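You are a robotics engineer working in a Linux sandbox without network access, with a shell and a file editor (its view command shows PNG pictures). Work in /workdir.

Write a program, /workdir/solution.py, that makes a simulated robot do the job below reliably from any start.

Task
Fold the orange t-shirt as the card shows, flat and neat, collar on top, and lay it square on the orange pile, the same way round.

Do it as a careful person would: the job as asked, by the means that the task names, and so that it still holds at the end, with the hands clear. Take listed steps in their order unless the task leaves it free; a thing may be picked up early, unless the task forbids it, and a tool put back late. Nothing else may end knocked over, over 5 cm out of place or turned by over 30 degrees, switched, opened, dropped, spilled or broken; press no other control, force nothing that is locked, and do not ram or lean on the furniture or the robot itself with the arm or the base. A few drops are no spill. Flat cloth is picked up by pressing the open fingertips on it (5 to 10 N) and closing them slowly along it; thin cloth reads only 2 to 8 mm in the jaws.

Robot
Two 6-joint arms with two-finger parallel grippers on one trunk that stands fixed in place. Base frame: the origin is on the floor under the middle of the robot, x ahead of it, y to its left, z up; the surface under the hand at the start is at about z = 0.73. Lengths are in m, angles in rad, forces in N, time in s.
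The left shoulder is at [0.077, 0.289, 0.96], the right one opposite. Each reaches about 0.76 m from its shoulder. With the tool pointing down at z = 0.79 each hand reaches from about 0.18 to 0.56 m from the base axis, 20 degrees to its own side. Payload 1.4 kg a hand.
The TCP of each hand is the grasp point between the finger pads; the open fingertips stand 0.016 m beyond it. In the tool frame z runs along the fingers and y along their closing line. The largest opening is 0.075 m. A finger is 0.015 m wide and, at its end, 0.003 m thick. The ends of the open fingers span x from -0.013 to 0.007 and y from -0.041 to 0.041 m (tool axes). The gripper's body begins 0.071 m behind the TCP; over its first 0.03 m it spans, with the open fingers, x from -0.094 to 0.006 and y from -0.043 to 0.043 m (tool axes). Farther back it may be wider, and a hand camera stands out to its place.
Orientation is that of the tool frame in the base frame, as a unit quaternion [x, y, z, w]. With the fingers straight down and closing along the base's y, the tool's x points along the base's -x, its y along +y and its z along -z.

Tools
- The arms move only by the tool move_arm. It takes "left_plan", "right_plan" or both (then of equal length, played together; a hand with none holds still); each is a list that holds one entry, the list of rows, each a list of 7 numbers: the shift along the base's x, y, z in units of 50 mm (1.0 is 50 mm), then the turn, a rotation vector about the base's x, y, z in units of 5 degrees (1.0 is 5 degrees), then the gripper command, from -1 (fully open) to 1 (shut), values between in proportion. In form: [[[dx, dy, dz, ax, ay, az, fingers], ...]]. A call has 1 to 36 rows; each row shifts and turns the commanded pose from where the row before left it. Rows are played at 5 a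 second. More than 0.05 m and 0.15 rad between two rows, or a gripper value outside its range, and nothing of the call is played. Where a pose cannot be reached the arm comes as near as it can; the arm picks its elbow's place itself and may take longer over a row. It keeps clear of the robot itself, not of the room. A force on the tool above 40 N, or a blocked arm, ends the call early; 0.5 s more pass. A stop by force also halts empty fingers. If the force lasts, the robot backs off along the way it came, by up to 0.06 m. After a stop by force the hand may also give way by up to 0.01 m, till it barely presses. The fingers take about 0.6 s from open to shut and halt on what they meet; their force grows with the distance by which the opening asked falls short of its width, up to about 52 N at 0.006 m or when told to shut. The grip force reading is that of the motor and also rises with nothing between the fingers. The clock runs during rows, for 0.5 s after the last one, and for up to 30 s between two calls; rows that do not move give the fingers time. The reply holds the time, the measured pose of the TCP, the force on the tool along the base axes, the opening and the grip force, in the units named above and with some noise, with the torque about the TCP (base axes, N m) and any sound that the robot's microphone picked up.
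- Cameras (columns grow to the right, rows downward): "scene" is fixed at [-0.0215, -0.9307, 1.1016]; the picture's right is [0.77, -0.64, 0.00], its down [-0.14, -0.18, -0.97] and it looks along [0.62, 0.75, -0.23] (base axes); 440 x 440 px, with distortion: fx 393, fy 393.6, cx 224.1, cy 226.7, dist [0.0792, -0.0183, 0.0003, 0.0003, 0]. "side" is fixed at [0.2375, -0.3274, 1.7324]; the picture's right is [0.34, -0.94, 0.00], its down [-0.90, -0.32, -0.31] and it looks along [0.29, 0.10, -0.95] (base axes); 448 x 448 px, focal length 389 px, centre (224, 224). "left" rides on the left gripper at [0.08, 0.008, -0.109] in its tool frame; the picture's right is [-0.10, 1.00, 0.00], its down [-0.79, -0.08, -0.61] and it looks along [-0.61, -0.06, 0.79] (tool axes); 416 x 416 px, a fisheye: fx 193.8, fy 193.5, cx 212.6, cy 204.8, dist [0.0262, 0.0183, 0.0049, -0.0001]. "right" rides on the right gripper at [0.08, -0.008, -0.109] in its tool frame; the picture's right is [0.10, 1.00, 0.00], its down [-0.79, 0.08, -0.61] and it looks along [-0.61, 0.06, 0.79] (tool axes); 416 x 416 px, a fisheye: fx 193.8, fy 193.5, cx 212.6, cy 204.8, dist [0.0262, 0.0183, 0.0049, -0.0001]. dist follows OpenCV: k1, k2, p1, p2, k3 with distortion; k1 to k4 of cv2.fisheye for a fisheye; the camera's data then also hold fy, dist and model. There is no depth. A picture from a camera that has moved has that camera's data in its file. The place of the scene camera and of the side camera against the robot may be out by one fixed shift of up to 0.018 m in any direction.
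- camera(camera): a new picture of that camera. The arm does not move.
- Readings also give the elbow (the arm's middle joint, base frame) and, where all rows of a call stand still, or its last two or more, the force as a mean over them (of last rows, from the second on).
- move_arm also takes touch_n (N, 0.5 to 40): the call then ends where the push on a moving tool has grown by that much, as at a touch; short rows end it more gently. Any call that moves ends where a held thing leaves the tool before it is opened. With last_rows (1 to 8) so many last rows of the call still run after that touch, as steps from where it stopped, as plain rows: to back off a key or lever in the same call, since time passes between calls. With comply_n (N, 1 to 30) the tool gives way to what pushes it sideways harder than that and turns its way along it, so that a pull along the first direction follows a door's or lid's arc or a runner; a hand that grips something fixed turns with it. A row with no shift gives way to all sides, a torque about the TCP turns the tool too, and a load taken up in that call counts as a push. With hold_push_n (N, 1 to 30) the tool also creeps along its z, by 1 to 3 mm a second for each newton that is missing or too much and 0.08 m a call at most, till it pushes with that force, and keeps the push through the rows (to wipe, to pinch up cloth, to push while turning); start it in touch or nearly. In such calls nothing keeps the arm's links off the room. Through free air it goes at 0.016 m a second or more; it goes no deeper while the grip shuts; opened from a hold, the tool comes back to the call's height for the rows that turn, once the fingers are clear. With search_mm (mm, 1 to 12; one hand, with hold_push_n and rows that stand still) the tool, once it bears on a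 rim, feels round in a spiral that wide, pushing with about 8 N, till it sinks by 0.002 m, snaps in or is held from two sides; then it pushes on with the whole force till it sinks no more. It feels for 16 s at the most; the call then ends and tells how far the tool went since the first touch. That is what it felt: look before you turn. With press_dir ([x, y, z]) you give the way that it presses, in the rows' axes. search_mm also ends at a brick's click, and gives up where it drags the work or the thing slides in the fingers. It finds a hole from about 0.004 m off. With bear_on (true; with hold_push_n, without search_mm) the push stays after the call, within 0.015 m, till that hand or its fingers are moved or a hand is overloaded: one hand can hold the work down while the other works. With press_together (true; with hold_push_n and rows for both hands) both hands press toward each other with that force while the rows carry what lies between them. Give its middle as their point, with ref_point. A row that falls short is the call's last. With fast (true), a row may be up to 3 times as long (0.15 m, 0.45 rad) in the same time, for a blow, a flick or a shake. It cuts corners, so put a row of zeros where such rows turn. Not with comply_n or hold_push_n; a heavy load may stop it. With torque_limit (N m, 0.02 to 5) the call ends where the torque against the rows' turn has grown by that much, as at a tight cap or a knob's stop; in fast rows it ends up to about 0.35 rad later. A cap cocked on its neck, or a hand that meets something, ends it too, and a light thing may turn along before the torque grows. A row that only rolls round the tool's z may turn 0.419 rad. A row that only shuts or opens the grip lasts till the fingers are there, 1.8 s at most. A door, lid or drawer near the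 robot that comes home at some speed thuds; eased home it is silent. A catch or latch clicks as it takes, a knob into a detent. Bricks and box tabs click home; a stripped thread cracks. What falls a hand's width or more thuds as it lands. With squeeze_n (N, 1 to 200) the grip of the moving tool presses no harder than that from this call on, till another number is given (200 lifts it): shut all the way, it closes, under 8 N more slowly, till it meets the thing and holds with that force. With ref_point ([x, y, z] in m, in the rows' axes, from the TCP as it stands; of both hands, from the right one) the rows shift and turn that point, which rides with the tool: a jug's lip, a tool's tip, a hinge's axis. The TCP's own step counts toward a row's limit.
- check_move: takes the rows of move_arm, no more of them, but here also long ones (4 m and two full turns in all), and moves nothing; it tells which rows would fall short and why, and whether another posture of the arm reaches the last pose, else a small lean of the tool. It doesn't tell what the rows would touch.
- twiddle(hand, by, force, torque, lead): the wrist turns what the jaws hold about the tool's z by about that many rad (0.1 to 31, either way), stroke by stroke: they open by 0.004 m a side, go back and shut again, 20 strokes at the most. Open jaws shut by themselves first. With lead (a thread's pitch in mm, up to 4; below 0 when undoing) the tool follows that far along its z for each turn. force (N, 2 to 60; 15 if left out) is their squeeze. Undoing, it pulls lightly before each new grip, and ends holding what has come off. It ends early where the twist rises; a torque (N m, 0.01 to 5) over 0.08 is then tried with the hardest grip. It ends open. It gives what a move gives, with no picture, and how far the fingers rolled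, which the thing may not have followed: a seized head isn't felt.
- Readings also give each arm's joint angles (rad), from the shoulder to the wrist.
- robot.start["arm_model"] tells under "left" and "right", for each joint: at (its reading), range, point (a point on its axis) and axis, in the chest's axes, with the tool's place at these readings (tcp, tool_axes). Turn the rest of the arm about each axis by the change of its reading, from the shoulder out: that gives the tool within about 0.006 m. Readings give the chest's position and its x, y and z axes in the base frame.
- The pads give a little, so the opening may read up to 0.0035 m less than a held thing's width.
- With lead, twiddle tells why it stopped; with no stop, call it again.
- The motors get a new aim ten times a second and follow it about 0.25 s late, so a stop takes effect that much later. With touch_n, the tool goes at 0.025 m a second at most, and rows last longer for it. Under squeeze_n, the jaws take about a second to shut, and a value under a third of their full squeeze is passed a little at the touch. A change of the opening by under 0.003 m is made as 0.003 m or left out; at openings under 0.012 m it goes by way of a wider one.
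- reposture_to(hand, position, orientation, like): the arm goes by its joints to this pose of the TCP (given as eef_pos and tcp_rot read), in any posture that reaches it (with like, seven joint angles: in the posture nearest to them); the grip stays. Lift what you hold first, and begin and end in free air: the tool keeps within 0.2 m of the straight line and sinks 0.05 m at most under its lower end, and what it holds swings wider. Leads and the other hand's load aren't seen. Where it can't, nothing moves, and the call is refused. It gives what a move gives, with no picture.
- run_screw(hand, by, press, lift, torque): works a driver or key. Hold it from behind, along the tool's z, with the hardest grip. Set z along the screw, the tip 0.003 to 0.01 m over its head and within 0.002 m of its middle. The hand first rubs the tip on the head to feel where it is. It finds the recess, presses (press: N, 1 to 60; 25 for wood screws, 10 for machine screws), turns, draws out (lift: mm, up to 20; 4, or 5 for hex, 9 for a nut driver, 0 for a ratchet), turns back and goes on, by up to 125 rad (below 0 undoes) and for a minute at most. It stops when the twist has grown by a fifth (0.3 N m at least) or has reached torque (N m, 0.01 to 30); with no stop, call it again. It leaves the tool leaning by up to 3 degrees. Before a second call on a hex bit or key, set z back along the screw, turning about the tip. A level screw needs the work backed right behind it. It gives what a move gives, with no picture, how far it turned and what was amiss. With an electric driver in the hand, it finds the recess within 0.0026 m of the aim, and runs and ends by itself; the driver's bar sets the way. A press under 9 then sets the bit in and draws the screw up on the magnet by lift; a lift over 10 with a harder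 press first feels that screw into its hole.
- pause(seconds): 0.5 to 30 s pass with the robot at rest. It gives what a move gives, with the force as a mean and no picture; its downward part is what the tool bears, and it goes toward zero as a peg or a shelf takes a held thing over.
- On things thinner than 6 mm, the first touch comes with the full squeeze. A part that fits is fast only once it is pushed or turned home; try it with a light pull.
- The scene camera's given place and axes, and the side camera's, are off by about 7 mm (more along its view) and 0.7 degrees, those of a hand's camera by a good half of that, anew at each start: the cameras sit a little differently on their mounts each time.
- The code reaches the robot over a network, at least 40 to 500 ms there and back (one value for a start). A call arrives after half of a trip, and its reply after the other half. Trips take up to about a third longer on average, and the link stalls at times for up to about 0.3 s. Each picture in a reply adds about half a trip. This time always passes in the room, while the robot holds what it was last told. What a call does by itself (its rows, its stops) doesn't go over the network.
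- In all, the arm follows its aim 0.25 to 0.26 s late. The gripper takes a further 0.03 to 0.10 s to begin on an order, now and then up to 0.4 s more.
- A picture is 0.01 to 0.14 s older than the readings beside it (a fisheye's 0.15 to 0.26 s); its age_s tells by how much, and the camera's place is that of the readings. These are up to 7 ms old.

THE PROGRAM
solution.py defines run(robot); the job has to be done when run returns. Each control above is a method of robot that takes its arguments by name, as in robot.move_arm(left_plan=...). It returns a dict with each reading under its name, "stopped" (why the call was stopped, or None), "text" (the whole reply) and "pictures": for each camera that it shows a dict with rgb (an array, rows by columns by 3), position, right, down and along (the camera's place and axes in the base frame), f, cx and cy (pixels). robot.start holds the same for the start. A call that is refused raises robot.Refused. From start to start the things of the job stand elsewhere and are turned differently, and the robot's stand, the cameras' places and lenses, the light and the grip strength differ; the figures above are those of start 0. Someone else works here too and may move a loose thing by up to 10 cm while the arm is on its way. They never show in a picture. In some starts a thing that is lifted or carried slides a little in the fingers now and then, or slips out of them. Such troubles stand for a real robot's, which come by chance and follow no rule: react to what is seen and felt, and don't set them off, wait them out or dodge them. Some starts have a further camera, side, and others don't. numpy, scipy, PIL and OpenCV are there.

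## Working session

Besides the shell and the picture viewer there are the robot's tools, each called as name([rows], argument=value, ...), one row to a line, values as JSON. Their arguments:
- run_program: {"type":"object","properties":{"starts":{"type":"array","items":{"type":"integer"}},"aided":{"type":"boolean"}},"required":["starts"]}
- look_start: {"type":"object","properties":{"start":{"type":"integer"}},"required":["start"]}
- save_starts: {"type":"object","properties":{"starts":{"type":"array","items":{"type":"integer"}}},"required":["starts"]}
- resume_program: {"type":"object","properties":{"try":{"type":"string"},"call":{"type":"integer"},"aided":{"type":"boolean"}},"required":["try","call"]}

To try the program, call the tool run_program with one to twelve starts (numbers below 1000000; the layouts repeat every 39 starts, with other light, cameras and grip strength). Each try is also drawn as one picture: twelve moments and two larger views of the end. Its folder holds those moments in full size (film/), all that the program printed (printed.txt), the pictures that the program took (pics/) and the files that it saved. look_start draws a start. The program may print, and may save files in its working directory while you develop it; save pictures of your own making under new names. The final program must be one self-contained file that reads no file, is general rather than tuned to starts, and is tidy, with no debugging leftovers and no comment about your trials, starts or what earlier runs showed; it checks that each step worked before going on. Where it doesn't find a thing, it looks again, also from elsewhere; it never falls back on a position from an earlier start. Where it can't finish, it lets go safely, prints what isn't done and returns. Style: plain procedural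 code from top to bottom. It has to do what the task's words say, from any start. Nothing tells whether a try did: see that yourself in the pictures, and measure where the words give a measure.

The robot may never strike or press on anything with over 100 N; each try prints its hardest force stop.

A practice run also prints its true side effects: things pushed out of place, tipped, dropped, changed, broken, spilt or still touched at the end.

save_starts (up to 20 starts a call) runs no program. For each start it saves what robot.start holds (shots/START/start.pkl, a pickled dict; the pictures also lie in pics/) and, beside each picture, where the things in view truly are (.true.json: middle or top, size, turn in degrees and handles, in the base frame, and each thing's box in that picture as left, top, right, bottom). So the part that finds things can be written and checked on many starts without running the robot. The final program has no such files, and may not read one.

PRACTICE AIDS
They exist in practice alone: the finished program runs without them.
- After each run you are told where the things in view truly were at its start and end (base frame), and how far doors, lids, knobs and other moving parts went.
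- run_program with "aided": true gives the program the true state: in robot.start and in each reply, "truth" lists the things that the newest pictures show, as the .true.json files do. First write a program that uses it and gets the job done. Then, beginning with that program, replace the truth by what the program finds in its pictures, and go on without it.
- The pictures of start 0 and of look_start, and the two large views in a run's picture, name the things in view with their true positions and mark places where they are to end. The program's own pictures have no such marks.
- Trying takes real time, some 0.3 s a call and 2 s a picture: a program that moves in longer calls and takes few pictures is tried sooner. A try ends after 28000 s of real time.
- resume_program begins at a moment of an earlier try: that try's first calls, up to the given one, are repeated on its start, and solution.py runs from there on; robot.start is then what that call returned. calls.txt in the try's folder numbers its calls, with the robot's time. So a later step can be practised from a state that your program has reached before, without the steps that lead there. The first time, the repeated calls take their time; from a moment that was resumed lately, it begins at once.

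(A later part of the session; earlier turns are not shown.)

```bash
cd /workdir && cat src/c_job.py
```

```text
# ---------------------------------------------------------------- the steps
# Each takes the shirt's frame, its rim in that frame and the number of tries so far, and returns where it should lie.

def turn_sideways(frame, rim, tries):
    """Slide the flat shirt a quarter turn, so that its hem lies at the left hand and its collar at the right."""
    y = placed(frame, MIDDLE)[1]
    stops = [(0.47, y + 0.085, -0.47), (0.475, y + 0.09, -1.1), (0.475, min(y + 0.095, 0.18), -1.64)]
    spots = {'left': ((0.11, 0.14), tool(0)), 'right': ((0.39, -0.15), tool(90))}
    return slide(frame, MIDDLE, stops, spots, TABLE + CLOTH)


def turn_face_down(frame, rim, tries):
    """Lift the shirt by the line of its first side fold and lay it away from the robot: face down, that side in."""
    v = -HALF_WIDTH - 0.008
    ends = {'left': crossing(edge(rim, (0, -0.16), (0, 0), 0.02), [(0, v), (1, v)])[0] + 0.012,
            'right': crossing(edge(rim, (0.486, -0.078), (0.451, -0.169), 0.02), [(0, v), (1, v)])[0] - 0.014}
    pinch({hand: (point(frame, ends[hand] + 0.004 * tries * s, v, TABLE + CLOTH), facing(hand))
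           for hand, s in SIDE.items()}, 0.04 + 0.004 * tries)
    (x, y), half = grip_span()

    def carry(*ways):
        return paths(*[{hand: ((x, y + aside + s * (half + 0.003), z), tool(-90 * s, tilt), 0, 0)
                        for hand, s in SIDE.items()} for x, z, tilt, aside in ways])

    d = -0.04 * (FLIP == 0)
    move(carry((x, 0.79, 0, 0), (x, 0.93, 8, d / 2), (0.3, 1.05, 25, d), (0.255, 1.085, 30, d),
               *[(0.247 + 0.002 * k, 1.1 + 0.008 * k, 32, d) for k in range(6)]), speed=0.18, rest=5)
    check_hold()
    if FLIP == 0:
        move(carry((0.27, 1.125, 32, d), (0.34, 1.075, 25, 0.55 * d), (0.385, 1.035, 22, 0), (0.51, 0.93, 15, 0),
                   (0.63, 0.81, 27, 0), (0.67, 0.757, 35, 0), (0.675, 0.75, 36, 0)), speed=0.2)
    else:
        first = [[(0.305, 1.112, 30), (0.375, 1.067, 26), (0.45, 1.005, 22), (0.51, 0.945, 19), (0.555, 0.895, 19)],
                 [(0.33, 1.105, 30), (0.43, 1.05, 26), (0.51, 0.98, 22), (0.555, 0.92, 20)]][FLIP - 1]
        move(carry(*[(*way, 0) for way in first + [(0.593, 0.86, 23), (0.623, 0.82, 27), (0.647, 0.787, 31),
                                                   (0.666, 0.761, 35), (0.675, 0.75, 36)]]), speed=0.7)
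    move({hand: [(S.goal[hand][0] + z * UP, None, 0.03, 0) for z in (0.0005, 0.001, 0.0015, 0.002, 0.07)]
          for hand in HANDS}, speed=0.18)
    return frame_at((0.69 - HALF_WIDTH, y - 0.013), -np.pi / 2, MIDDLE)


def fold_second_side(frame, rim, tries):
    """Take the near side by its hem corner and its sleeve's tip, and fold it in to leave the card's width."""
    far = edge(rim, (0.04, HALF_WIDTH), (0.42, HALF_WIDTH))
    corner = crossing(edge(rim, (0.02, -0.182), (0.26, -0.182), 0.04), edge(rim, (0, -0.16), (0, 0.08)))
    neck = edge(rim, (NECK, -0.03), (NECK, 0.03), 0.025)[:, 0].mean()
    cuff = rim[near((0.37, -0.27), 0.07)(rim)]
    if len(cuff) < 3:
        raise Again('the sleeve was not found')
    out = cuff @ [0.236, -0.972]
    tip = cuff[out > out.max() - 0.003].mean(0)
    opening, onward = 0.034 + 0.004 * tries, direction(frame, 0, 1)
    places = {'left': corner + [0.013, 0], 'right': tip + [-0.005, 0.002]}
    hold = {hand: facing(hand, 0, np.degrees(frame[2]) + 90) for hand in HANDS}
    pinch({hand: (point(frame, u, v + opening / 2 + 0.003 * tries, TABLE + CLOTH), hold[hand])
           for hand, (u, v) in places.items()}, opening)
    ways = {}
    curl = np.clip([neck - 0.101, -0.279] - tip, [-0.015, -0.008], [0.015, 0.008])
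    for hand, spread, tilt, top in (('left', 0, 25, 0.747), ('right', curl, 37, 0.753)):
        held = local_to(frame, where(hand)[0][:2])
        u, v = held + spread
        fold = beside(far, held[0]) - 2 * HALF_WIDTH - 0.002
        radius = fold - v - opening / 2
        arc = ((-0.6, -0.004, 0.42, 0.742, 0), (0, 0.004, 0.92, 0.74, 0.2), (0.55, -0.002, 0.5, 0.75, 0.6),
               (1, -0.014, 0, top + 0.006, 1), (1, -0.012, 0, top, 1))
        ways[hand] = [(point(frame, held[0], held[1] + 0.004, 0.754), None, 0, 0)]
        ways[hand] += [(point(frame, u, fold + a * radius + b, z + k * radius), tilted(hold[hand], t * tilt, onward))
                       for a, b, k, z, t in arc]
    move(ways, speed=0.14, rest=1)
    check_hold()
    let_go(onward, 0.05, 0.045)
    return frame


def strip_sides(rim):
    """The two long edges of the shirt with its sides in, which have to be about the card's width apart."""
    left, right = (edge(rim, (0.02, s * HALF_WIDTH), (0.44, s * HALF_WIDTH)) for s in (1, -1))
    if abs((left - right)[:, 1].mean() - 2 * HALF_WIDTH) > 0.035:
        raise Failed('the sides are not folded in to the right width')
    return left, right


def turn_collar_away(frame, rim, tries):
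    """Slide the shirt a quarter turn back, so that its hem lies near the robot."""
    strip_sides(rim)
    y = placed(frame, MIDDLE)[1]
    lane = np.clip(y - 0.105, -0.02, 0.06)
    stops = [(0.49, (y + lane) / 2 + 0.01, -np.pi / 4), (0.485, lane, 0.05)]
    spots = {'left': ((0.07, 0), tool(-90)), 'right': ((0.42, -0.06), tool(0))}
    return slide(frame, MIDDLE, stops, spots, TABLE + 2 * CLOTH, 20)


def far_hold(tip):
    """The most upright orientation in which the left hand reaches a place over the pile with the packet."""
    options = sorted(((lean, more) for lean in range(42, 81, 3) for more in (10, 20, 30)), key=lambda o: o[0] + o[1] / 2)
    return max((facing('left', lean, np.degrees(S.pile[2]) + more) for lean, more in options),
               key=lambda R: min(room('left', tip, R), 0.02))


def left_reaches(u, v, z, spare=0.003):
    tip = point(S.pile, u, v, z)
    return room('left', tip, far_hold(tip)) > spare


def left_grip():
    """How far from the packet's middle line the left hand has to hold it to reach the pile's far end."""
    return next((v for v in np.arange(0.076, 0.088, 0.002) if left_reaches(LAY_END, v, LAY_HEIGHT, 0.006)), 0.088)


def fold_hem_up(frame, rim, tries):
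    """Take the hem by its corners and lay it, in a taut arc, on the shoulders."""
    left, right = strip_sides(rim)
    hem = edge(rim, (0, -0.08), (0, 0.08))
    corners = {'left': crossing(left, hem), 'right': crossing(right, hem)}
    fold = edge(rim, (NECK, -0.03), (NECK, 0.03), 0.02)[:, 0].mean() - LENGTH
    opening, onward = HEM_OPEN + 0.005 * tries, direction(frame, 1, 0)
    hold = {hand: facing(hand, 33, np.degrees(frame[2])) for hand in HANDS}
    pinch({hand: (point(frame, *corners[hand] + [opening / 2 - 0.002 + 0.003 * tries, -0.012 * s], TABLE + 2 * CLOTH),
                  hold[hand]) for hand, s in SIDE.items()}, opening, 6)
    held = {hand: local_to(frame, where(hand)[0][:2]) for hand in HANDS}
    half = min((corners['left'][1] - corners['right'][1]) / 2 - 0.007, grip_span()[1] + 0.008)
    start, middle = (held['left'][1] + held['right'][1]) / 2, (left[1, 1] + right[1, 1]) / 2
    end = start + middle - (corners['left'][1] + corners['right'][1]) / 2 - (left_grip() - 0.076) / 2
    arc = ((-0.93, -0.015, 0.12, 0.745, 0), (-0.5, -0.005, 0.55, 0.74, 0), (-0.05, 0, 1, 0.731, 3),
           (0.1, 0, 1, 0.731, 6), (0.55, 0, 0.55, 0.745, 22), (1, -0.01, 0, 0.768, 45))
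    ways = {}
    for hand, s in SIDE.items():
        radius = fold - 0.007 - held[hand][0] - opening / 2
        ways[hand] = [(point(frame, fold + a * radius + b, np.interp(a, [-1, 1], [start, end]) + s * half,
                             z + k * radius), tilted(hold[hand], tilt, onward), 0, 0) for a, b, k, z, tilt in arc]
    move(ways, speed=0.17, rest=1)
    check_hold()
    let_go(onward, 0.04, 0.027)
    return np.r_[placed(frame, [fold + PACKET[1, 0], middle]), frame[2]]


def turn_round(frame, rim, tries):
    """Slide the packet beside the pile and half a turn round, so that its open end lies near the robot."""
    lane = max(S.pile[1] + 0.3, -0.06)
    strokes = ([(0.44, (frame[1] + lane) / 2, frame[2] - 0.15), (0.41, lane, frame[2] - np.radians(87))],
               [(0.395, lane, np.radians(-174))])
    for stops in strokes:
        spots = {hand: (spin2(np.radians(43) - frame[2]) @ [0, 0.0935 * s] - [0.01, 0], facing(hand, 29, 28))
                 for hand, s in SIDE.items()}
        frame = slide(frame, (-0.01, 0), stops, spots, 0.74)
    return frame + [0, 0, np.pi]


def packet_hold(hand, heading, lean=40):
    """The left hand leans in, for reach. The right one stands more upright, with its camera inboard."""
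    return facing(hand, lean, heading) if hand == 'left' else tool(heading - 90, 16, heading + 90)


def take_packet(frame, rim, tries):
    """Pinch hem and shoulders together; return how far left of the packet's middle line the hands' middle is."""
    heading, inward = np.degrees(frame[2]), direction(frame, 1, 0)
    middle = np.mean([beside(edge(rim, (-0.085, s * HALF_WIDTH), (0.085, s * HALF_WIDTH)), -0.05) for s in (1, -1)])
    across = {'left': middle + left_grip() - 0.004 * tries, 'right': middle - 0.072 + 0.004 * tries}
    shoulders = rim[(rim[:, 0] < -0.08) & (np.abs(rim[:, 1:] - list(across.values())).min(1) < 0.008), 0]
    if len(shoulders) < 4:
        raise Again("the packet's open end was not found")
    u = np.median(shoulders) + PLEAT - OPEN_END / 2
    move({'right': [(point(frame, u, across['right'], 0.93), packet_hold('right', heading))]})
    pinch({hand: (point(frame, u, across[hand], 0.737), tilted(packet_hold(hand, heading), 6, inward))
           for hand in HANDS}, OPEN_END, 7, HELD if tries else BOTH_HALVES, None if DRIFT == 0 else DRIFT * OPEN_END / 2 * inward)
    return local_to(frame, grip_span()[0])[1] - middle


def turn_over_onto_pile(frame, rim, tries):
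    """Lift the packet by its open end till it hangs, and lay it on the pile from the near edge on, collar up."""
    move({'left': [((0.36, 0.25, 0.95), facing('left', 25, np.degrees(frame[2])))]})
    S.pile = find_pile(look_right([(S.pile[:2] + [0.06, 0], 0), (S.pile[:2] + [0, -0.06], -90)]), frame[:2], 0.17)
    aside = take_packet(frame, rim, tries)
    centre, half = grip_span()
    half, hang = half + 0.002, PILE_TOP + LENGTH - PLEAT + 0.014
    heading, onward = np.degrees(S.pile[2]), direction(S.pile, 1, 0)
    start = np.r_[centre, frame[2]]
    midway = (start + np.r_[placed(S.pile, [LAY_START, 0]), S.pile[2]]) / 2

    def carried(at, u, z, lean=40):
        return {hand: (point(at, u, s * half, z), packet_hold(hand, np.degrees(at[2]), lean), 0, 0)
                for hand, s in SIDE.items()}

    def on_way(s, t):
        """Where over the pile a hand is after a share of the way along it."""
        rise = np.interp(t, [0, 0.27, 0.66, 0.88, 1], [1, 0.82, 0.46, 0.2, 0])
        return np.array([LAY_START + t * (LAY_END - LAY_START + s * SKEW / 2), aside + s * half + t * shift,
                         LAY_HEIGHT + rise * (hang - LAY_HEIGHT + s * SKEW / 2)])

    shift = next((d for d in np.arange(0, 0.01, 0.002)
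                  if left_reaches(LAY_END + SKEW / 2, aside + half + d, LAY_HEIGHT)), 0.01)
    last = next((t for t in np.arange(1, 0.6, -0.03) if left_reaches(*on_way(1, t))), 0.6)
    stretched = far_hold(point(S.pile, *on_way(1, last)))

    def laid(t, higher=0.0, further=0.0):
        left = stretched if t > 0.5 else facing('left', 60, min(heading, 4 - 0.3 * heading + 60 * t))
        right = tilted(packet_hold('right', heading), np.interp(t, [0.66, 1], [0, 8]), onward)
        return {'left': (point(S.pile, *on_way(1, min(t, last)) + [0, further, higher]), left, 0, 0),
                'right': (point(S.pile, *on_way(-1, t) + [0, further, higher]), right, 0, 0)}

    move(paths(carried(start, 0.01, 0.8), carried(start, 0.04, 0.88), carried(start, 0.09, 0.95),
               carried(start, 0.09, hang + 0.035, 45), carried(midway, 0.03, hang + 0.035, 50),
               laid(0, 0.035, 0.03), laid(0, 0.032, 0.008), laid(0, 0.03)), speed=0.13, rest=6)
    settle(HANDS, 0.004, 1)
    check_hold()
    move(paths(*[laid(t) for t in (0, 0.27, 0.66, 0.88, 1)]), speed=0.12, rest=2)
    let_go(onward, 0.05, 0.112 - LAY_END)
    move({'left': [(where('left')[0] + [0, 0.1, 0.06], facing('left', 55)), ((0.36, 0.2, 0.97), facing('left', 25))]})
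    return S.pile


def stroke_collar():
    """Stroke the top toward the collar with the right hand's open fingers, so that the pinched end lies flat."""
    heading, ways = np.degrees(S.pile[2]), [raised('right', 0.86)]
    for v in (-0.048, 0.048):
        ways += [(point(S.pile, u, v, PILE_TOP + z), tool(heading, 20, heading), 0.048, 0)
                 for u, z in ((-0.01, 0.07), (0, 0.032), (0.05, 0.025), (0.13, 0.022), (0.135, 0.07))]
    move({'right': ways}, speed=0.12)


def pat_flat(u):
    """Pat a row across the packet with the right hand's open fingers."""
    ways = [raised('right', 0.86)]
    for v in (0.08, 0.04, 0, -0.04, -0.08):
        ways += [(point(S.pile, u, v, PILE_TOP + z), tool(np.degrees(S.pile[2]) - 90), 0.045, push)
                 for z, push in ((0.06, 0), (0.02, 0), (0.007, 0), (0.0065, PAT), (0.006, PAT), (0.02, 0), (0.06, 0))]
    move({'right': ways}, speed=0.15)


def overhang():
    """How far the cloth is seen to stand out beyond the pile's outline."""
    rim = local_to(S.pile, rim_of(look_right([(S.pile[:2] + [0.07, 0], 0)]), PILE_TOP + 0.01))
    out = outline_distance(PILE, rim)
    return np.percentile(np.r_[0, out[out < 0.12]], 97)


def do(step, outline, guess, z):
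    """Find the shirt in the shape that the last step should have left, and do the next, up to three times."""
    for tries in range(3):
        guess, rim = find(outline, guess, z)
        try:
            return step(guess, rim, tries)
        except Again as trouble:
            reason = str(trouble)
    raise Failed(reason)


def give_up():
    """Lower what the hands hold, open them and lift them clear."""
    for hand in HANDS:
        S.goal[hand] = (*where(hand), S.opening[hand], 0.0)
    try:
        if any(S.opening[hand] == 0 and width(hand) > HELD for hand in HANDS):
            move({hand: [(np.minimum(np.maximum(where(hand)[0], [0.3, -1, 0]), [1, 1, 0.83]),)] for hand in HANDS}, 0.12)
        move({hand: [(None, None, WIDEST), (None,), (None,), raised(hand, 0.92)] for hand in HANDS}, 0.12)
    except (Failed, S.robot.Refused) as trouble:
        print('The hands could not be lifted clear:', trouble)


def run(robot):
    begin(robot)
    steps = (('turning the shirt sideways', turn_sideways, OUTLINE, 0.003),
             ('turning it face down', turn_face_down, OUTLINE, 0.003),
             ('folding its sides in', fold_second_side, ONE_SIDE_IN, 0.003),
             ('turning its hem toward the robot', turn_collar_away, STRIP, 0.007),
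             ('folding its hem up', fold_hem_up, STRIP, 0.007),
             ('turning the packet round', turn_round, PACKET, 0.011),
             ('turning it over onto the pile', turn_over_onto_pile, PACKET, 0.011))
    todo = [name for name, *_ in steps] + ['smoothing it']
    try:
        frame, views = survey()
        S.pile = find_pile(views, placed(frame, MIDDLE), 0.27)
        for _, step, outline, height in steps:
            frame = do(step, outline, frame, TABLE + height)
            todo.pop(0)
        stroke_collar()
        pat_flat(-0.077)
        pat_flat(-0.01)
        if overhang() > 0.025:
            print('Not done: the shirt is on the pile, but not square with it.')
    except (Failed, robot.Refused) as trouble:
        give_up()
        print('Stopped, because %s. Not done: %s.' % (trouble, ', '.join(todo)))
```

```bash
cd /workdir && cat dev/harness.py dev/common.py dev/mock.py dev/rb.py dev/build.sh dev/off.py
```

```text
# ---- dev harness
import os,re,time,pickle,builtins
np.set_printoptions(precision=4,suppress=True,linewidth=220)
LOG=open('log.txt','w');T0=time.time()
_m=re.search(r'start(\d+)',os.getcwd());START=int(_m.group(1)) if _m else -1
def note(*a): builtins.print(*a,file=LOG,flush=True)
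REC=[]
def trace(steps):
    REC.append((dict(S.aim),{k:v for k,v in S.now.items() if k not in('pictures','truth')}));pickle.dump(REC,open('rec.pkl','wb'))
    r=S.now;notes=[l[:200] for l in r['text'].split('\n') if 'reach' in l or 'sound' in l.lower() or 'short' in l]
    note('  t=%.1f w=%.0f'%(r['time'],time.time()-T0),*['%s %s err%s F%s w%.4f'%(h[0],where(h)[0],np.round((where(h)[0]-S.goal[h][0])*1e3).astype(int),np.round(r[h+'_force']).astype(int),r[h+'_grip_width']) for h in steps],r['stopped'] or '',*notes)
NPIC=[0]
def save(name,im):
    NPIC[0]+=1;cv2.imwrite('v%02d_%s.jpg'%(NPIC[0],name),im[:,:,::-1],[1,92])
def composite(views,z=TABLE+CLOTH,x=(0.1,0.8),y=(-0.6,0.5),res=0.0015,marks=()):
    xy=grid(x[0],x[1],y[0],y[1],res)[::-1,::-1];P=np.concatenate([xy,np.full(xy.shape[:2]+(1,),z)],-1)
    tot=np.zeros(xy.shape[:2]+(3,));W=np.zeros(xy.shape[:2])
    for v in views:
        d=P-eye(v)[0];w=(1.0001-sample(v,v.hidden.astype(np.float32),P))*(d[...,2]/(d**2).sum(-1))**8
        tot+=w[...,None]*sample(v,v.picture['rgb'],P);W+=w
    im=(tot/W[...,None]).astype(np.uint8).copy();o=im.copy()
    px=lambda p:(int(round((xy[0,0,1]-p[1])/res)),int(round((xy[0,0,0]-p[0])/res)))
    for g in np.arange(-1,1,0.1):
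        cv2.line(o,px((g,1)),px((g,-1)),(0,255,255),1);cv2.line(o,px((0,g)),px((1,g)),(0,255,255),1)
    im=cv2.addWeighted(im,0.8,o,0.2,0)
    for g in np.arange(-1,1,0.1):
        cv2.putText(im,'%.1f'%g,(2,px((g,0))[1]),0,0.4,(0,0,255),1);cv2.putText(im,'%.1f'%g,(px((0,g))[0],12),0,0.4,(0,0,255),1)
    for m in marks:
        m=np.atleast_2d(m)
        if len(m)==1: cv2.circle(im,px(m[0]),3,(0,255,0),1)
        else: cv2.polylines(im,[np.array([px(p) for p in m])],True,(0,0,255),1)
    return im
def snap(name,*cams):
    for c in cams:
        try: r=S.robot.camera(camera=c)
        except Exception as e: continue
        save(name+'_'+c,r['pictures'][c]['rgb'])
    truth(r)
def truth(r):
    for t in r.get('truth',[]):
        if t['name']=='orange t-shirt': note('   truth',{k:v for k,v in t.items() if k not in('name','box')})
def overview(name,c=(0.45,0),**k):
    V=look(c);save(name,composite(V,**k));return V
def resume(robot):
    S.robot,S.now=robot,robot.start
    for k in('error','base','middle'): setattr(S,k,{h:np.array(v) for h,v in STATE[k].items()})
    for k in('mount','aim'): setattr(S,k,{h:tuple(np.array(x) for x in v) for h,v in STATE[k].items()})
    S.opening={h:WIDEST for h in HANDS};S.goal={h:(*where(h),WIDEST,0.0) for h in HANDS}
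    return np.array(STATE['pile'])
DRY=False
def seq(*W): return {h:[w[h] for w in W] for h in W[0]}
HALF_WIDTH=0.103
def cut(outline,lo,hi):
    return np.c_[outline[:,0],np.clip(outline[:,1],lo,hi)]
def folded(lo,hi):
    pts=[(0,min(hi,0.182))]+[p for p in OUTLINE if lo<p[1]<hi and p[0]>0.01]+[(0,max(lo,-0.182))]
    if hi<0.18: pts.insert(1,(0.474,hi))
    if lo>-0.18: pts.insert(-1,(0.474,lo))
    return np.array(pts)
def rect(u0,u1,w): return np.array([(u0,w),(u1,w),(u1,-w),(u0,-w)])
PILE=rect(-0.1145,0.1145,0.102)
def line(pts,a,b,gate=0.03):
    e=None if DRY else edge(pts,a,b,gate)
    if e is None and not DRY: note('NOEDGE',a,b)
    return np.array([a,b],float) if e is None else e
def see(name,outline,guess,z=TABLE+CLOTH):
    mid=(outline.min(0)+outline.max(0))/2
    V=look(placed(guess,mid))
    if DRY: return guess,None
    f,cover,pts=locate(V,outline,guess,z);note('SEE',name,'guess',guess,'found',f,'cover %.2f'%cover)
    c=placed(f,mid);r=0.33 if len(outline)>4 else 0.2
    save(name,composite(V,z,x=(c[0]-r,c[0]+r),y=(c[1]-r,c[1]+r),res=r/250,marks=[placed(f,outline)]));snap(name,'scene')
    pts=local_to(f,pts);return f,pts[np.abs(outline_distance(outline,pts))<0.06]
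def pile_views(pile):
    V=[]
    for d,yaw in(((0.06,0),0),((0.0,-0.06),-90)):
        p=at_height(pile[:2]+d,0.985)
        move({'right':[raised('right',0.9),(p,tool(yaw,0),WIDEST)]},rest=3);V+=take('right')
    return V
def edge_views(pile):
    V=[]
    for d,yaw in(((-0.105,0),0),((0,0.1),-70),((0.115,0),0),((0,-0.1),40)):
        R=tool(yaw,0);cam=at_height(placed(pile,d),1.03)
        for _ in range(2):
            tip=cam-R@(S.mount['right'][0]-TIP);R=reachable('right',tip,tool(yaw,0))
        move({'right':[raised('right',0.88),(tip,R,WIDEST)]},rest=3);V+=take('right')
    return V
def top_views(name,pile):
    V=[];c=at_height(pile[:2],0.79)
    for d in((-0.06,0.07),(0.07,0.07),(0.07,-0.07),(-0.06,-0.07),(0,0)):
        cam=at_height(placed(pile,d),1.04);a=c-cam;R0=tool(-30,0.7*np.degrees(np.arctan2(np.hypot(*a[:2]),-a[2])),np.degrees(np.arctan2(a[1],a[0])));R=R0
        for _ in range(2):
            tip=cam-R@(S.mount['right'][0]-TIP);R=reachable('right',tip,R0)
        move({'right':[raised('right',0.87),(tip,R,WIDEST)][len(V)>0:]},rest=3);V+=take('right')
    if not DRY:
        pickle.dump([(v.hand,v.picture) for v in V],open('set_%s.pkl'%name,'wb'));snap(name,'scene')
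        pickle.dump({k:getattr(S,k) for k in('error','mount','base','middle')}|{'pile':pile},open('state.pkl','wb'))
    return V
def fold_end(view,T):
    p=local_to(T,rim_points(view,0.79)[0]);band=p[(p[:,0]>-0.1)&(p[:,0]<-0.06)&(np.abs(p[:,1])<0.17)&(np.abs(p[:,1])>0.05)]
    l,r,n=band[band[:,1]>0,1],band[band[:,1]<0,1],p[(np.abs(p[:,1])<0.06)&(p[:,0]<-0.07)&(p[:,0]>-0.18),0]
    return [np.median(x) if len(x)>2 else np.nan for x in(l,r,n)]
def grab(name,grips,opening,inward,push=7):
    for k in range(3):
        G={h:(p+0.005*k*np.asarray(inward),R) for h,(p,R) in grips.items()}
        if pinch(G,opening+0.004*k,push): return k
        note('MISSED',name,k)
        move({h:[(G[h][0]+0.006*UP,),(None,None,opening),(G[h][0]+0.04*UP,)] for h in G},speed=0.1)
    raise Failed(name)
def far_hold(tip,angle):
    options=sorted([(l+0.5*more,l,more) for l in range(42,81,3) for more in(10,20,30)])
    return max([facing('left',l,angle+more) for _,l,more in options],key=lambda R:min(room('left',tip,R),0.02))
"""dry run of solution.py on an ideal robot: prints the room to limits for each call"""
import sys;sys.path.insert(0,'/workdir/dev')
from off import *
import gap as GAP
from scipy.spatial.transform import Rotation as Rot
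class Mock:
    class Refused(Exception): pass
    def __init__(s,m,n):
        s.m=m;s.start=start(n);s.r=dict(s.start);s.aim={h:(np.array(s.r[h+'_eef_pos']),Rot.from_quat(s.r[h+'_tcp_rot']).as_matrix()) for h in m.HANDS};s.n=0
    def move_arm(s,**k):
        m=s.m;s.r=dict(s.r,stopped=None,text='');out=[]
        A=dict(s.aim);gm=(9,)
        for i in range(len(list(k.values())[0][0])):
            for h in m.HANDS:
                if h+'_plan' in k: r=k[h+'_plan'][0][i];A[h]=A[h][0]+np.array(r[:3])*.05,m.turn(np.radians(r[3:6])*5)@A[h][1]
            g=GAP.gap(m,A);g=(g[0]-(0.04 if 'fore' in g or 'upper' in g else 0),)+g[1:];gm=min(gm,g)
        if gm[0]<0.02: out.append('GAP %.3f %s %s t=%.0f'%(*gm,s.r['time']))
        for h in m.HANDS:
            if h+'_plan' not in k: continue
            rows=k[h+'_plan'][0];p,R=s.aim[h];rm=9;cz=9;pl=9
            for r in rows:
                assert np.linalg.norm(r[:3])<=1 and np.linalg.norm(r[3:6])*5<=8.59
                p=p+np.array(r[:3])*.05;R=m.turn(np.radians(r[3:6])*5)@R;rm=min(rm,m.chain(h,p,R)[2])
                c=p+R@[0.08,0,-0.109];cz=min(cz,c[2])
                if c[2]<0.91: pl=min(pl,c[0])
            s.aim[h]=p,R;s.r[h+'_eef_pos']=p;s.r[h+'_tcp_rot']=Rot.from_matrix(R).as_quat();s.r[h+'_finger_force']=50;s.r[h+'_grip_width']=max(0.003,(1-rows[-1][6])/2*.075)
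            if rm<0.005 or cz<0.765 or pl<0.19: out.append('%s to %s room %.3f camz %.3f camx %.3f'%(h,m.S.goal[h][0],rm,cz,pl))
        s.r['time']+=0.2*len(rows)+0.8;s.n+=1;assert len(rows)<=36
        if out: print('  call',s.n,*out)
        return s.r
    def camera(s,camera): return s.start
    def pause(s,seconds): s.r['time']+=seconds;return s.r
def dry(n,frame=None):
    os.makedirs('/tmp/dry_start%d'%n,exist_ok=True);os.chdir('/tmp/dry_start%d'%n)
    m=types.ModuleType('sol');exec(compile(open('/workdir/solution.py').read(),'solution.py','exec'),m.__dict__)
    t=json.load(open(glob.glob('/workdir/shots/%d/pics/*scene.true.json'%(n%39))[0]))['things'];t=[x for x in t if x['name']=='orange t-shirt'][0]
    fr=np.array([t['neck'][0]-0.484,t['neck'][1],0]);m.survey=lambda:(fr,[]);m.save=lambda *a:0;m.DRY=True;import truths;tp=truths.pile(n)[0];m.DRYPILE=np.r_[tp['centre'][:2],np.radians(tp['yaw']+90)];m.trace=lambda *a:0;m.take=lambda *a:[]
    r=Mock(m,n%39);print('start',n,fr);m.run(r);print('  time %.0f calls %d'%(r.r['time'],r.n))
if __name__=='__main__':
    for n in sys.argv[1:]: dry(int(n))
"""rb.py RUNDIR picture-name exp.py [k=v ...]: build a solution.py that resumes at the move before that picture; prints the call"""
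import sys,glob,pickle,re,base64,os,numpy as np
d='/workdir/runs/'+sys.argv[1];L=open(d+'/log.txt').read().split('\n')
i=[k for k,l in enumerate(L) if l.startswith(sys.argv[2])][0]
t=[float(re.match(r'  t=([\d.]+)',l).group(1)) for l in L[:i] if l.startswith('  t=')];n=len(t)-1
rec=pickle.load(open(d+'/rec.pkl','rb'));aim=rec[n][0]
calls=[l.split() for l in open(d+'/calls.txt') if 'move_arm' in l];call=min(calls,key=lambda c:abs(float(c[1])-t[-1]))
st=pickle.load(open(d+'/state.pkl','rb'));st['aim']=aim
def plain(x): return {k:plain(v) for k,v in x.items()} if isinstance(x,dict) else [plain(v) for v in x] if isinstance(x,tuple) else x.tolist()
src=''.join(open(f).read() for f in sorted(glob.glob('/workdir/src/*.py')))+open('/workdir/dev/harness.py').read()+open('/workdir/dev/common.py').read()
src+='\nSTATE=%r\nOPT=dict(%s)\n'%(plain(st),','.join(sys.argv[4:]))+open('/workdir/dev/'+sys.argv[3]).read()
open('/workdir/solution.py','w').write(src);print(sys.argv[1],'call',call)
#!/bin/bash
# usage: build.sh experiment.py
cd /workdir; cat src/*.py dev/harness.py dev/$1 > solution.py; python3 -c "import ast;ast.parse(open('/workdir/solution.py').read())"
"""offline access to the solution's functions"""
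import sys,os,glob,pickle,json,types,numpy as np,cv2
np.set_printoptions(precision=4,suppress=True,linewidth=220)
sys.path.insert(0,'/workdir/dev')
def loadsrc(files=None):
    m=types.ModuleType('sol');m.trace=lambda *a:None
    for f in files or sorted(glob.glob('/workdir/src/*.py')): exec(compile(open(f).read(),f,'exec'),m.__dict__)
    m.trace=lambda *a:None
    return m
def start(i): return pickle.load(open(f'/workdir/shots/{i}/start.pkl','rb'))
def fake(s): return types.SimpleNamespace(start=s)
def pics(run):
    import cam
    out=[]
    for f in sorted(glob.glob(run+'/pics/*.png')):
        n,c=os.path.basename(f)[:-4].split('_');p=cam.load(f);p['position']=np.array(p['position']);out.append((int(n),c,p))
    return out
```

```bash
cd /workdir && cat dev/ends.py dev/tl.py dev/gap.py dev/sh.sh dev/truths.py; tail -n 60 dev/e9.py; ls runs | tail -20; ls runs/014_start16 | head -80
```

```text
"""ends.py RUN set starts... : stereo of a saved set"""
import sys;sys.path.insert(0,'/workdir/dev')
from stereo import *
from multiprocessing import Pool
def one(a):
    run,name,n=a;d=f'/workdir/runs/{run}_start{n}'
    try:
        m,n=load(d);t=truths.pile(n)[0];fr=np.r_[t['centre'][:2],np.radians(t['yaw']+90)]
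        V=[m.make_view(c,p) for c,p in pickle.load(open(d+f'/set_{name}.pkl','rb'))]
        return draw(*heights(m,V,fr),0.771,f'{n} {name}',SIZE)
    except FileNotFoundError: return [np.zeros((int(SIZE*16/15),SIZE,3),np.uint8)]*2
SIZE=300
if __name__=='__main__':
    names=sys.argv[2].split(',');st=sys.argv[3:]
    R=Pool(8).map(one,[(sys.argv[1],k,n) for k in names for n in st])
    rows=[]
    for i in range(len(names)):
        r=R[i*len(st):(i+1)*len(st)];rows+=[np.hstack([x[0] for x in r]),np.hstack([x[1] for x in r])]
    cv2.imwrite('/tmp/a.png',np.vstack(rows))
"""truth records of a run, by the picture saved before them"""
import sys,glob,re,ast,numpy as np
sys.path.insert(0,'/workdir/dev');import truths
np.set_printoptions(precision=3,suppress=True,linewidth=250)
def load(d):
    T=[ast.literal_eval(l.split('truth',1)[1].strip()) for l in open(d+'/log.txt') if l.startswith('   truth')]
    names=[re.match(r'.*v\d+_(.*)_scene.jpg',f).group(1) for f in sorted(glob.glob(d+'/v*_scene.jpg'))]
    return dict(zip(names,T))
def runs(r): return sorted(glob.glob('/workdir/runs/%s_start*'%r),key=lambda d:int(d.split('start')[1]))
def var(d): return [l.strip()[4:] for l in open(d+'/log.txt') if l.startswith('VAR')][0]
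def inpile(n,P):
    t=truths.pile(n)[0];a=np.radians(t['yaw']+90);P=np.atleast_2d(np.array(P,float));R=np.array([[np.cos(a),-np.sin(a)],[np.sin(a),np.cos(a)]])
    return np.round(np.c_[(P[:,:2]-t['centre'][:2])@R,P[:,2]-0.771]*1000).astype(int).tolist()
if __name__=='__main__':
    for d in runs(sys.argv[1]):
        n=int(d.split('start')[1]);T=load(d);print(n,var(d))
        for k in sys.argv[2:]:
            t=T.get(k)
            if not t: continue
            f=(lambda P:inpile(n,P)) if k[:3] in('car','lai','end','mid') else (lambda P:np.round(np.atleast_2d(P)*1000).astype(int).tolist())
            print('   ',k,'corn',str(f(t['corners'])).replace(' ',''),'own',str(f(t['own_corners'])).replace(' ',''),'neck',f(t['neck'])[0],'top',t['top_z'])
import sys;sys.path.insert(0,'/workdir/dev')
from off import *
from scipy.spatial.transform import Rotation as Rot
def cloud(m,h,p,R):
    P=m.chain(h,p,R)[0];out=[]
    segs=[(P[1],P[2],0.04,'upper'),(P[2],P[3],0.04,'fore'),(P[3],P[4],0.04,'link'),(P[4],p+R@[-0.044,0,-0.09],0.04,'body'),(p+R@[-0.075,0,-0.085],p+R@[-0.015,0,-0.085],0.035,'rail'),(p+R@[-0.02,0,-0.06],p+R@[0,0,0.005],0.012,'finger'),(p+R@[0,0,-0.11],p+R@[0.08,0,-0.115],0.02,'cam')]
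    pts=np.vstack([np.linspace(a,b,8) for a,b,_,_ in segs]);return pts,np.repeat([s[2] for s in segs],8),np.repeat([s[3] for s in segs],8)
def gap(m,poses):
    (a,ra,na),(b,rb,nb)=[cloud(m,h,*poses[h]) for h in m.HANDS]
    d=np.linalg.norm(a[:,None]-b[None],axis=-1)-ra[:,None]-rb[None];i,j=np.unravel_index(d.argmin(),d.shape);return d[i,j],na[i],nb[j]
if __name__=='__main__':
    m=loadsrc()
    for d in sorted(glob.glob('/workdir/runs/%s_start*'%sys.argv[1])):
        n=int(d.split('start')[1]);m.begin(fake(start(n%39)));R=pickle.load(open(d+'/rec.pkl','rb'));ok=[];bad=[]
        for aim,r in R:
            g=gap(m,{h:(np.array(r[h+'_eef_pos']),Rot.from_quat(r[h+'_tcp_rot']).as_matrix()) for h in m.HANDS})
            (bad if 'meet' in r['text'] else ok).append((round(g[0],3),g[1],g[2],round(r['time'])))
        print(n,'ok',[' '.join(map(str,x)) for x in sorted(ok)[:3]],'| meet',[' '.join(map(str,x)) for x in bad[:4]])
#!/bin/bash
# sh.sh run name out [cols size]
cd /workdir; python3 dev/sheet.py ${4:-4} ${5:-450} $(for d in $(ls -d runs/$1_start* | sort -V); do ls $d/v*_$2.jpg 2>/dev/null; done); cp /tmp/s.png /tmp/$3.png
import json,glob,numpy as np
def things(n):
    best={}
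    for g in sorted(glob.glob(f'/workdir/shots/{n%39}/pics/*.true.json')):
        for t in json.load(open(g))['things']:
            best.setdefault((t['name'],round(t['centre'][2],2)),t)
    return best
def pile(n):
    T=things(n);top=[t for (k,z),t in T.items() if k.startswith('folded') and z>0.75][0];bot=[t for (k,z),t in T.items() if k.startswith('folded') and z<0.75][0]
    return top,bot
def shirt(n):
    t=[t for (k,z),t in things(n).items() if k=='orange t-shirt'][0];return t['corners'][0][0],t['centre'][1]
if __name__=='__main__':
    for n in range(20):
        a,b=pile(n);print(n,shirt(n),a['centre'],a['yaw'],a['size'],'| lower',np.round(np.subtract(b['centre'],a['centre']),3)[:2],b['yaw']-a['yaw'])
    def end(): return at_height(placed(T,[ue+skew/2,vL+shift]),zF)
    while room('left',end(),far_hold(end(),aT))<0.006 and vL<0.09: vL+=0.003
    while room('left',end(),far_hold(end(),aT))<0.003: shift+=0.002
    C={}
    for h,v in(('left',vm-vL),('right',vm+HW-side)):
        near=np.zeros((0,2)) if DRY else pts[(np.abs(pts[:,1]-v)<0.008)&(pts[:,0]>0.2)]
        C[h]=np.array([np.median(near[:,0]) if len(near) else LEN+0.005,v])
    note('CORNERS',C,'vL',vL,'SHIFT',shift)
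    inward=at_height(spin2(f[2])@[-1,0],0);dip=turn(np.radians(-6 if inset<0 else 0)*np.cross(UP,inward))
    move({'right':[(at_height(placed(f,C['right']),0.93),hold('right',al,0))]})
    uG=(C['left'][0]+C['right'][0])/2-inset-w/2
    grab('O',{h:(at_height(placed(f,[uG,C[h][1]]),0.737),dip@hold(h,al,leans[0])) for h in HANDS},w,inward,7)
    half=np.linalg.norm((where('left')[0]-where('right')[0])[:2])/2+0.002
    F=np.r_[(where('left')[0]+where('right')[0])[:2]/2,np.radians(al)]
    off=local_to(f,F[:2])[1]-vm;zt=0.972+LEN-0.227-(w+inset-0.04)
    note('half',half,'off',off)
    M=(F+np.r_[placed(T,[us,0]),T[2]])/2;R_end=far_hold(end(),aT)
    def lay(t,k,tilt,dz=0,dv=0):
        W={}
        for h,s in SIDE.items():
            R=turn(np.radians(-tilt)*np.cross(UP,ahead))@hold(h,aT,0) if h=='right' else R_end if t>0.5 else hold(h,min(aT,4-0.3*aT+60*t),60)
            W[h]=(at_height(placed(T,[us+t*(ue-us+s*skew/2),s*half-off+t*shift+dv]),zF+k*(zt-zF+s*skew/2)+dz),R,0,0)
        return W
    l0=leans[0]
    move(seq(wp(F,0.01,0.80,l0),wp(F,0.04,0.88,l0),wp(F,0.09,0.95,l0),wp(F,0.09,zt+0.035,l0+5),wp(M,0.03,zt+0.035,50),lay(0,1,0,0.035,0.03),lay(0,1,0,0.032,0.008),lay(0,1,0,0.03)),speed=0.13,rest=6)
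    for k in range(3): snap('carry%d'%k,'scene')
    for k in range(3):
        settle(HANDS,0.004,1)
        move(seq(lay(0.0,1,0),lay(0.27,0.82,0),lay(0.66,0.46,0)),speed=0.12,rest=2)
        if DRY: break
        view=take('right')[0];save('mid%d'%k,view.picture['rgb']);pickle.dump([(view.hand,view.picture)],open('set_mid%d.pkl'%k,'wb'));snap('mid%d'%k,'scene')
        l,r,n=fold_end(view,T);e=(l+r)/2 if not l-r>0.212 else (r+0.106 if -r>l else l-0.106)
        note('MID',k,'%.3f %.3f %.3f'%(l,r,n),'e %.3f skew %.3f us %.3f'%(e,skew,us))
        e=np.nan_to_num(e);du=np.nan_to_num(n+0.126)
        if k==2 or (abs(e)<0.006 and abs(du)<0.009): break
        up=[lay(0.27,0.82,0),lay(0.05,1,0)];skew=np.clip(skew-0.8*e,-0.04,0.04);us=np.clip(us-0.8*du,-0.15,-0.11)
        move(seq(*up,lay(0,1,0,0.015),lay(0,1,0,0.03)),speed=0.1,rest=6)
    R_end=far_hold(end(),aT)
    move(seq(lay(0.88,0.2,0.7*tF),lay(1,0,tF)),speed=0.12,rest=2);snap('laid','scene','right')
    paths={}
    for h in HANDS:
        tip,R=S.goal[h][:2];way=ahead
        for a in range(0,80,5):
            way=turn(np.radians(a)*UP)@ahead;e_=tip+way*(0.025+swF)
            if room(h,e_,reachable(h,e_,R))>0.002: break
        aside=R[:,1]*np.sign(R[:,1]@ahead)*0.025;e_=tip+aside+swF*way+(way-ahead)*0.025;note('WAY',h,a)
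        paths[h]=[(tip+t*aside,R,t*0.05,0) for t in(0.35,0.7,1)]+[(e_,),(e_+0.01*UP,),(e_+0.06*UP,)]
    move(paths,speed=0.09)
    move({'left':[(where('left')[0]+[0.0,0.1,0.06],facing('left',55)),((0.36,0.2,0.97),facing('left',25))]})
    top_views('end0',pile)
    R=tool(aT-90,0);W=[raised('right',0.87)]
    for v in(0,0.04,0.08,-0.04,-0.08):
        p=placed(T,[-0.094,v]);W+=[(at_height(p,0.83),R,0.025,0),(at_height(p,0.79),),(at_height(p,0.778),),(None,None,None,4),(None,),(at_height(p,0.79),None,None,0),(at_height(p,0.83),)]
    move({'right':W},speed=0.15)
    top_views('end1',pile)
    W=[raised('right',0.87)];z,u0,u1=[(0.781,0.06,0.075),(0.79,0.04,0.13)][(i+i//2)%2];note('STROKE',z,u0,u1)
    for v in(0.075,-0.075):
        W+=[(at_height(placed(T,[u0,v]),0.83),R,0,0),(at_height(placed(T,[u0,v]),z+0.01),),(at_height(placed(T,[u0,v]),z),),(None,),(at_height(placed(T,[u1,v]),z),),(None,),(at_height(placed(T,[u1,v]),0.83),)]
    move({'right':W},speed=0.1)
    top_views('end2',pile)
014_start15
014_start16
014_start19
014_start3
014_start8
014_start9
015_start39
015_start47
015_start48
015_start49
015_start51
015_start53
015_start54
015_start58
016_start16
017_start16
018_start16
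019_start16
020_start16
021_start16
calls.txt
film
film.png
log.txt
pics
printed.txt
rec.pkl
set_end0.pkl
set_end1.pkl
set_end2.pkl
set_mid0.pkl
set_mid1.pkl
solution.py
state.pkl
v01_turned.jpg
v02_turned_scene.jpg
v03_swing0_scene.jpg
v04_swing1_scene.jpg
v05_swing2_scene.jpg
v06_swing3_scene.jpg
v07_swing4_scene.jpg
v08_swing5_scene.jpg
v09_flipped.jpg
v10_flipped_scene.jpg
v11_sides.jpg
v12_sides_scene.jpg
v13_strip.jpg
v14_strip_scene.jpg
v15_packet.jpg
v16_packet_scene.jpg
v17_round.jpg
v18_round_scene.jpg
v19_carry0_scene.jpg
v20_carry1_scene.jpg
v21_carry2_scene.jpg
v22_mid0.jpg
v23_mid0_scene.jpg
v24_mid1.jpg
v25_mid1_scene.jpg
v26_laid_scene.jpg
v27_laid_right.jpg
v28_end0_scene.jpg
v29_end1_scene.jpg
v30_end2_scene.jpg
```

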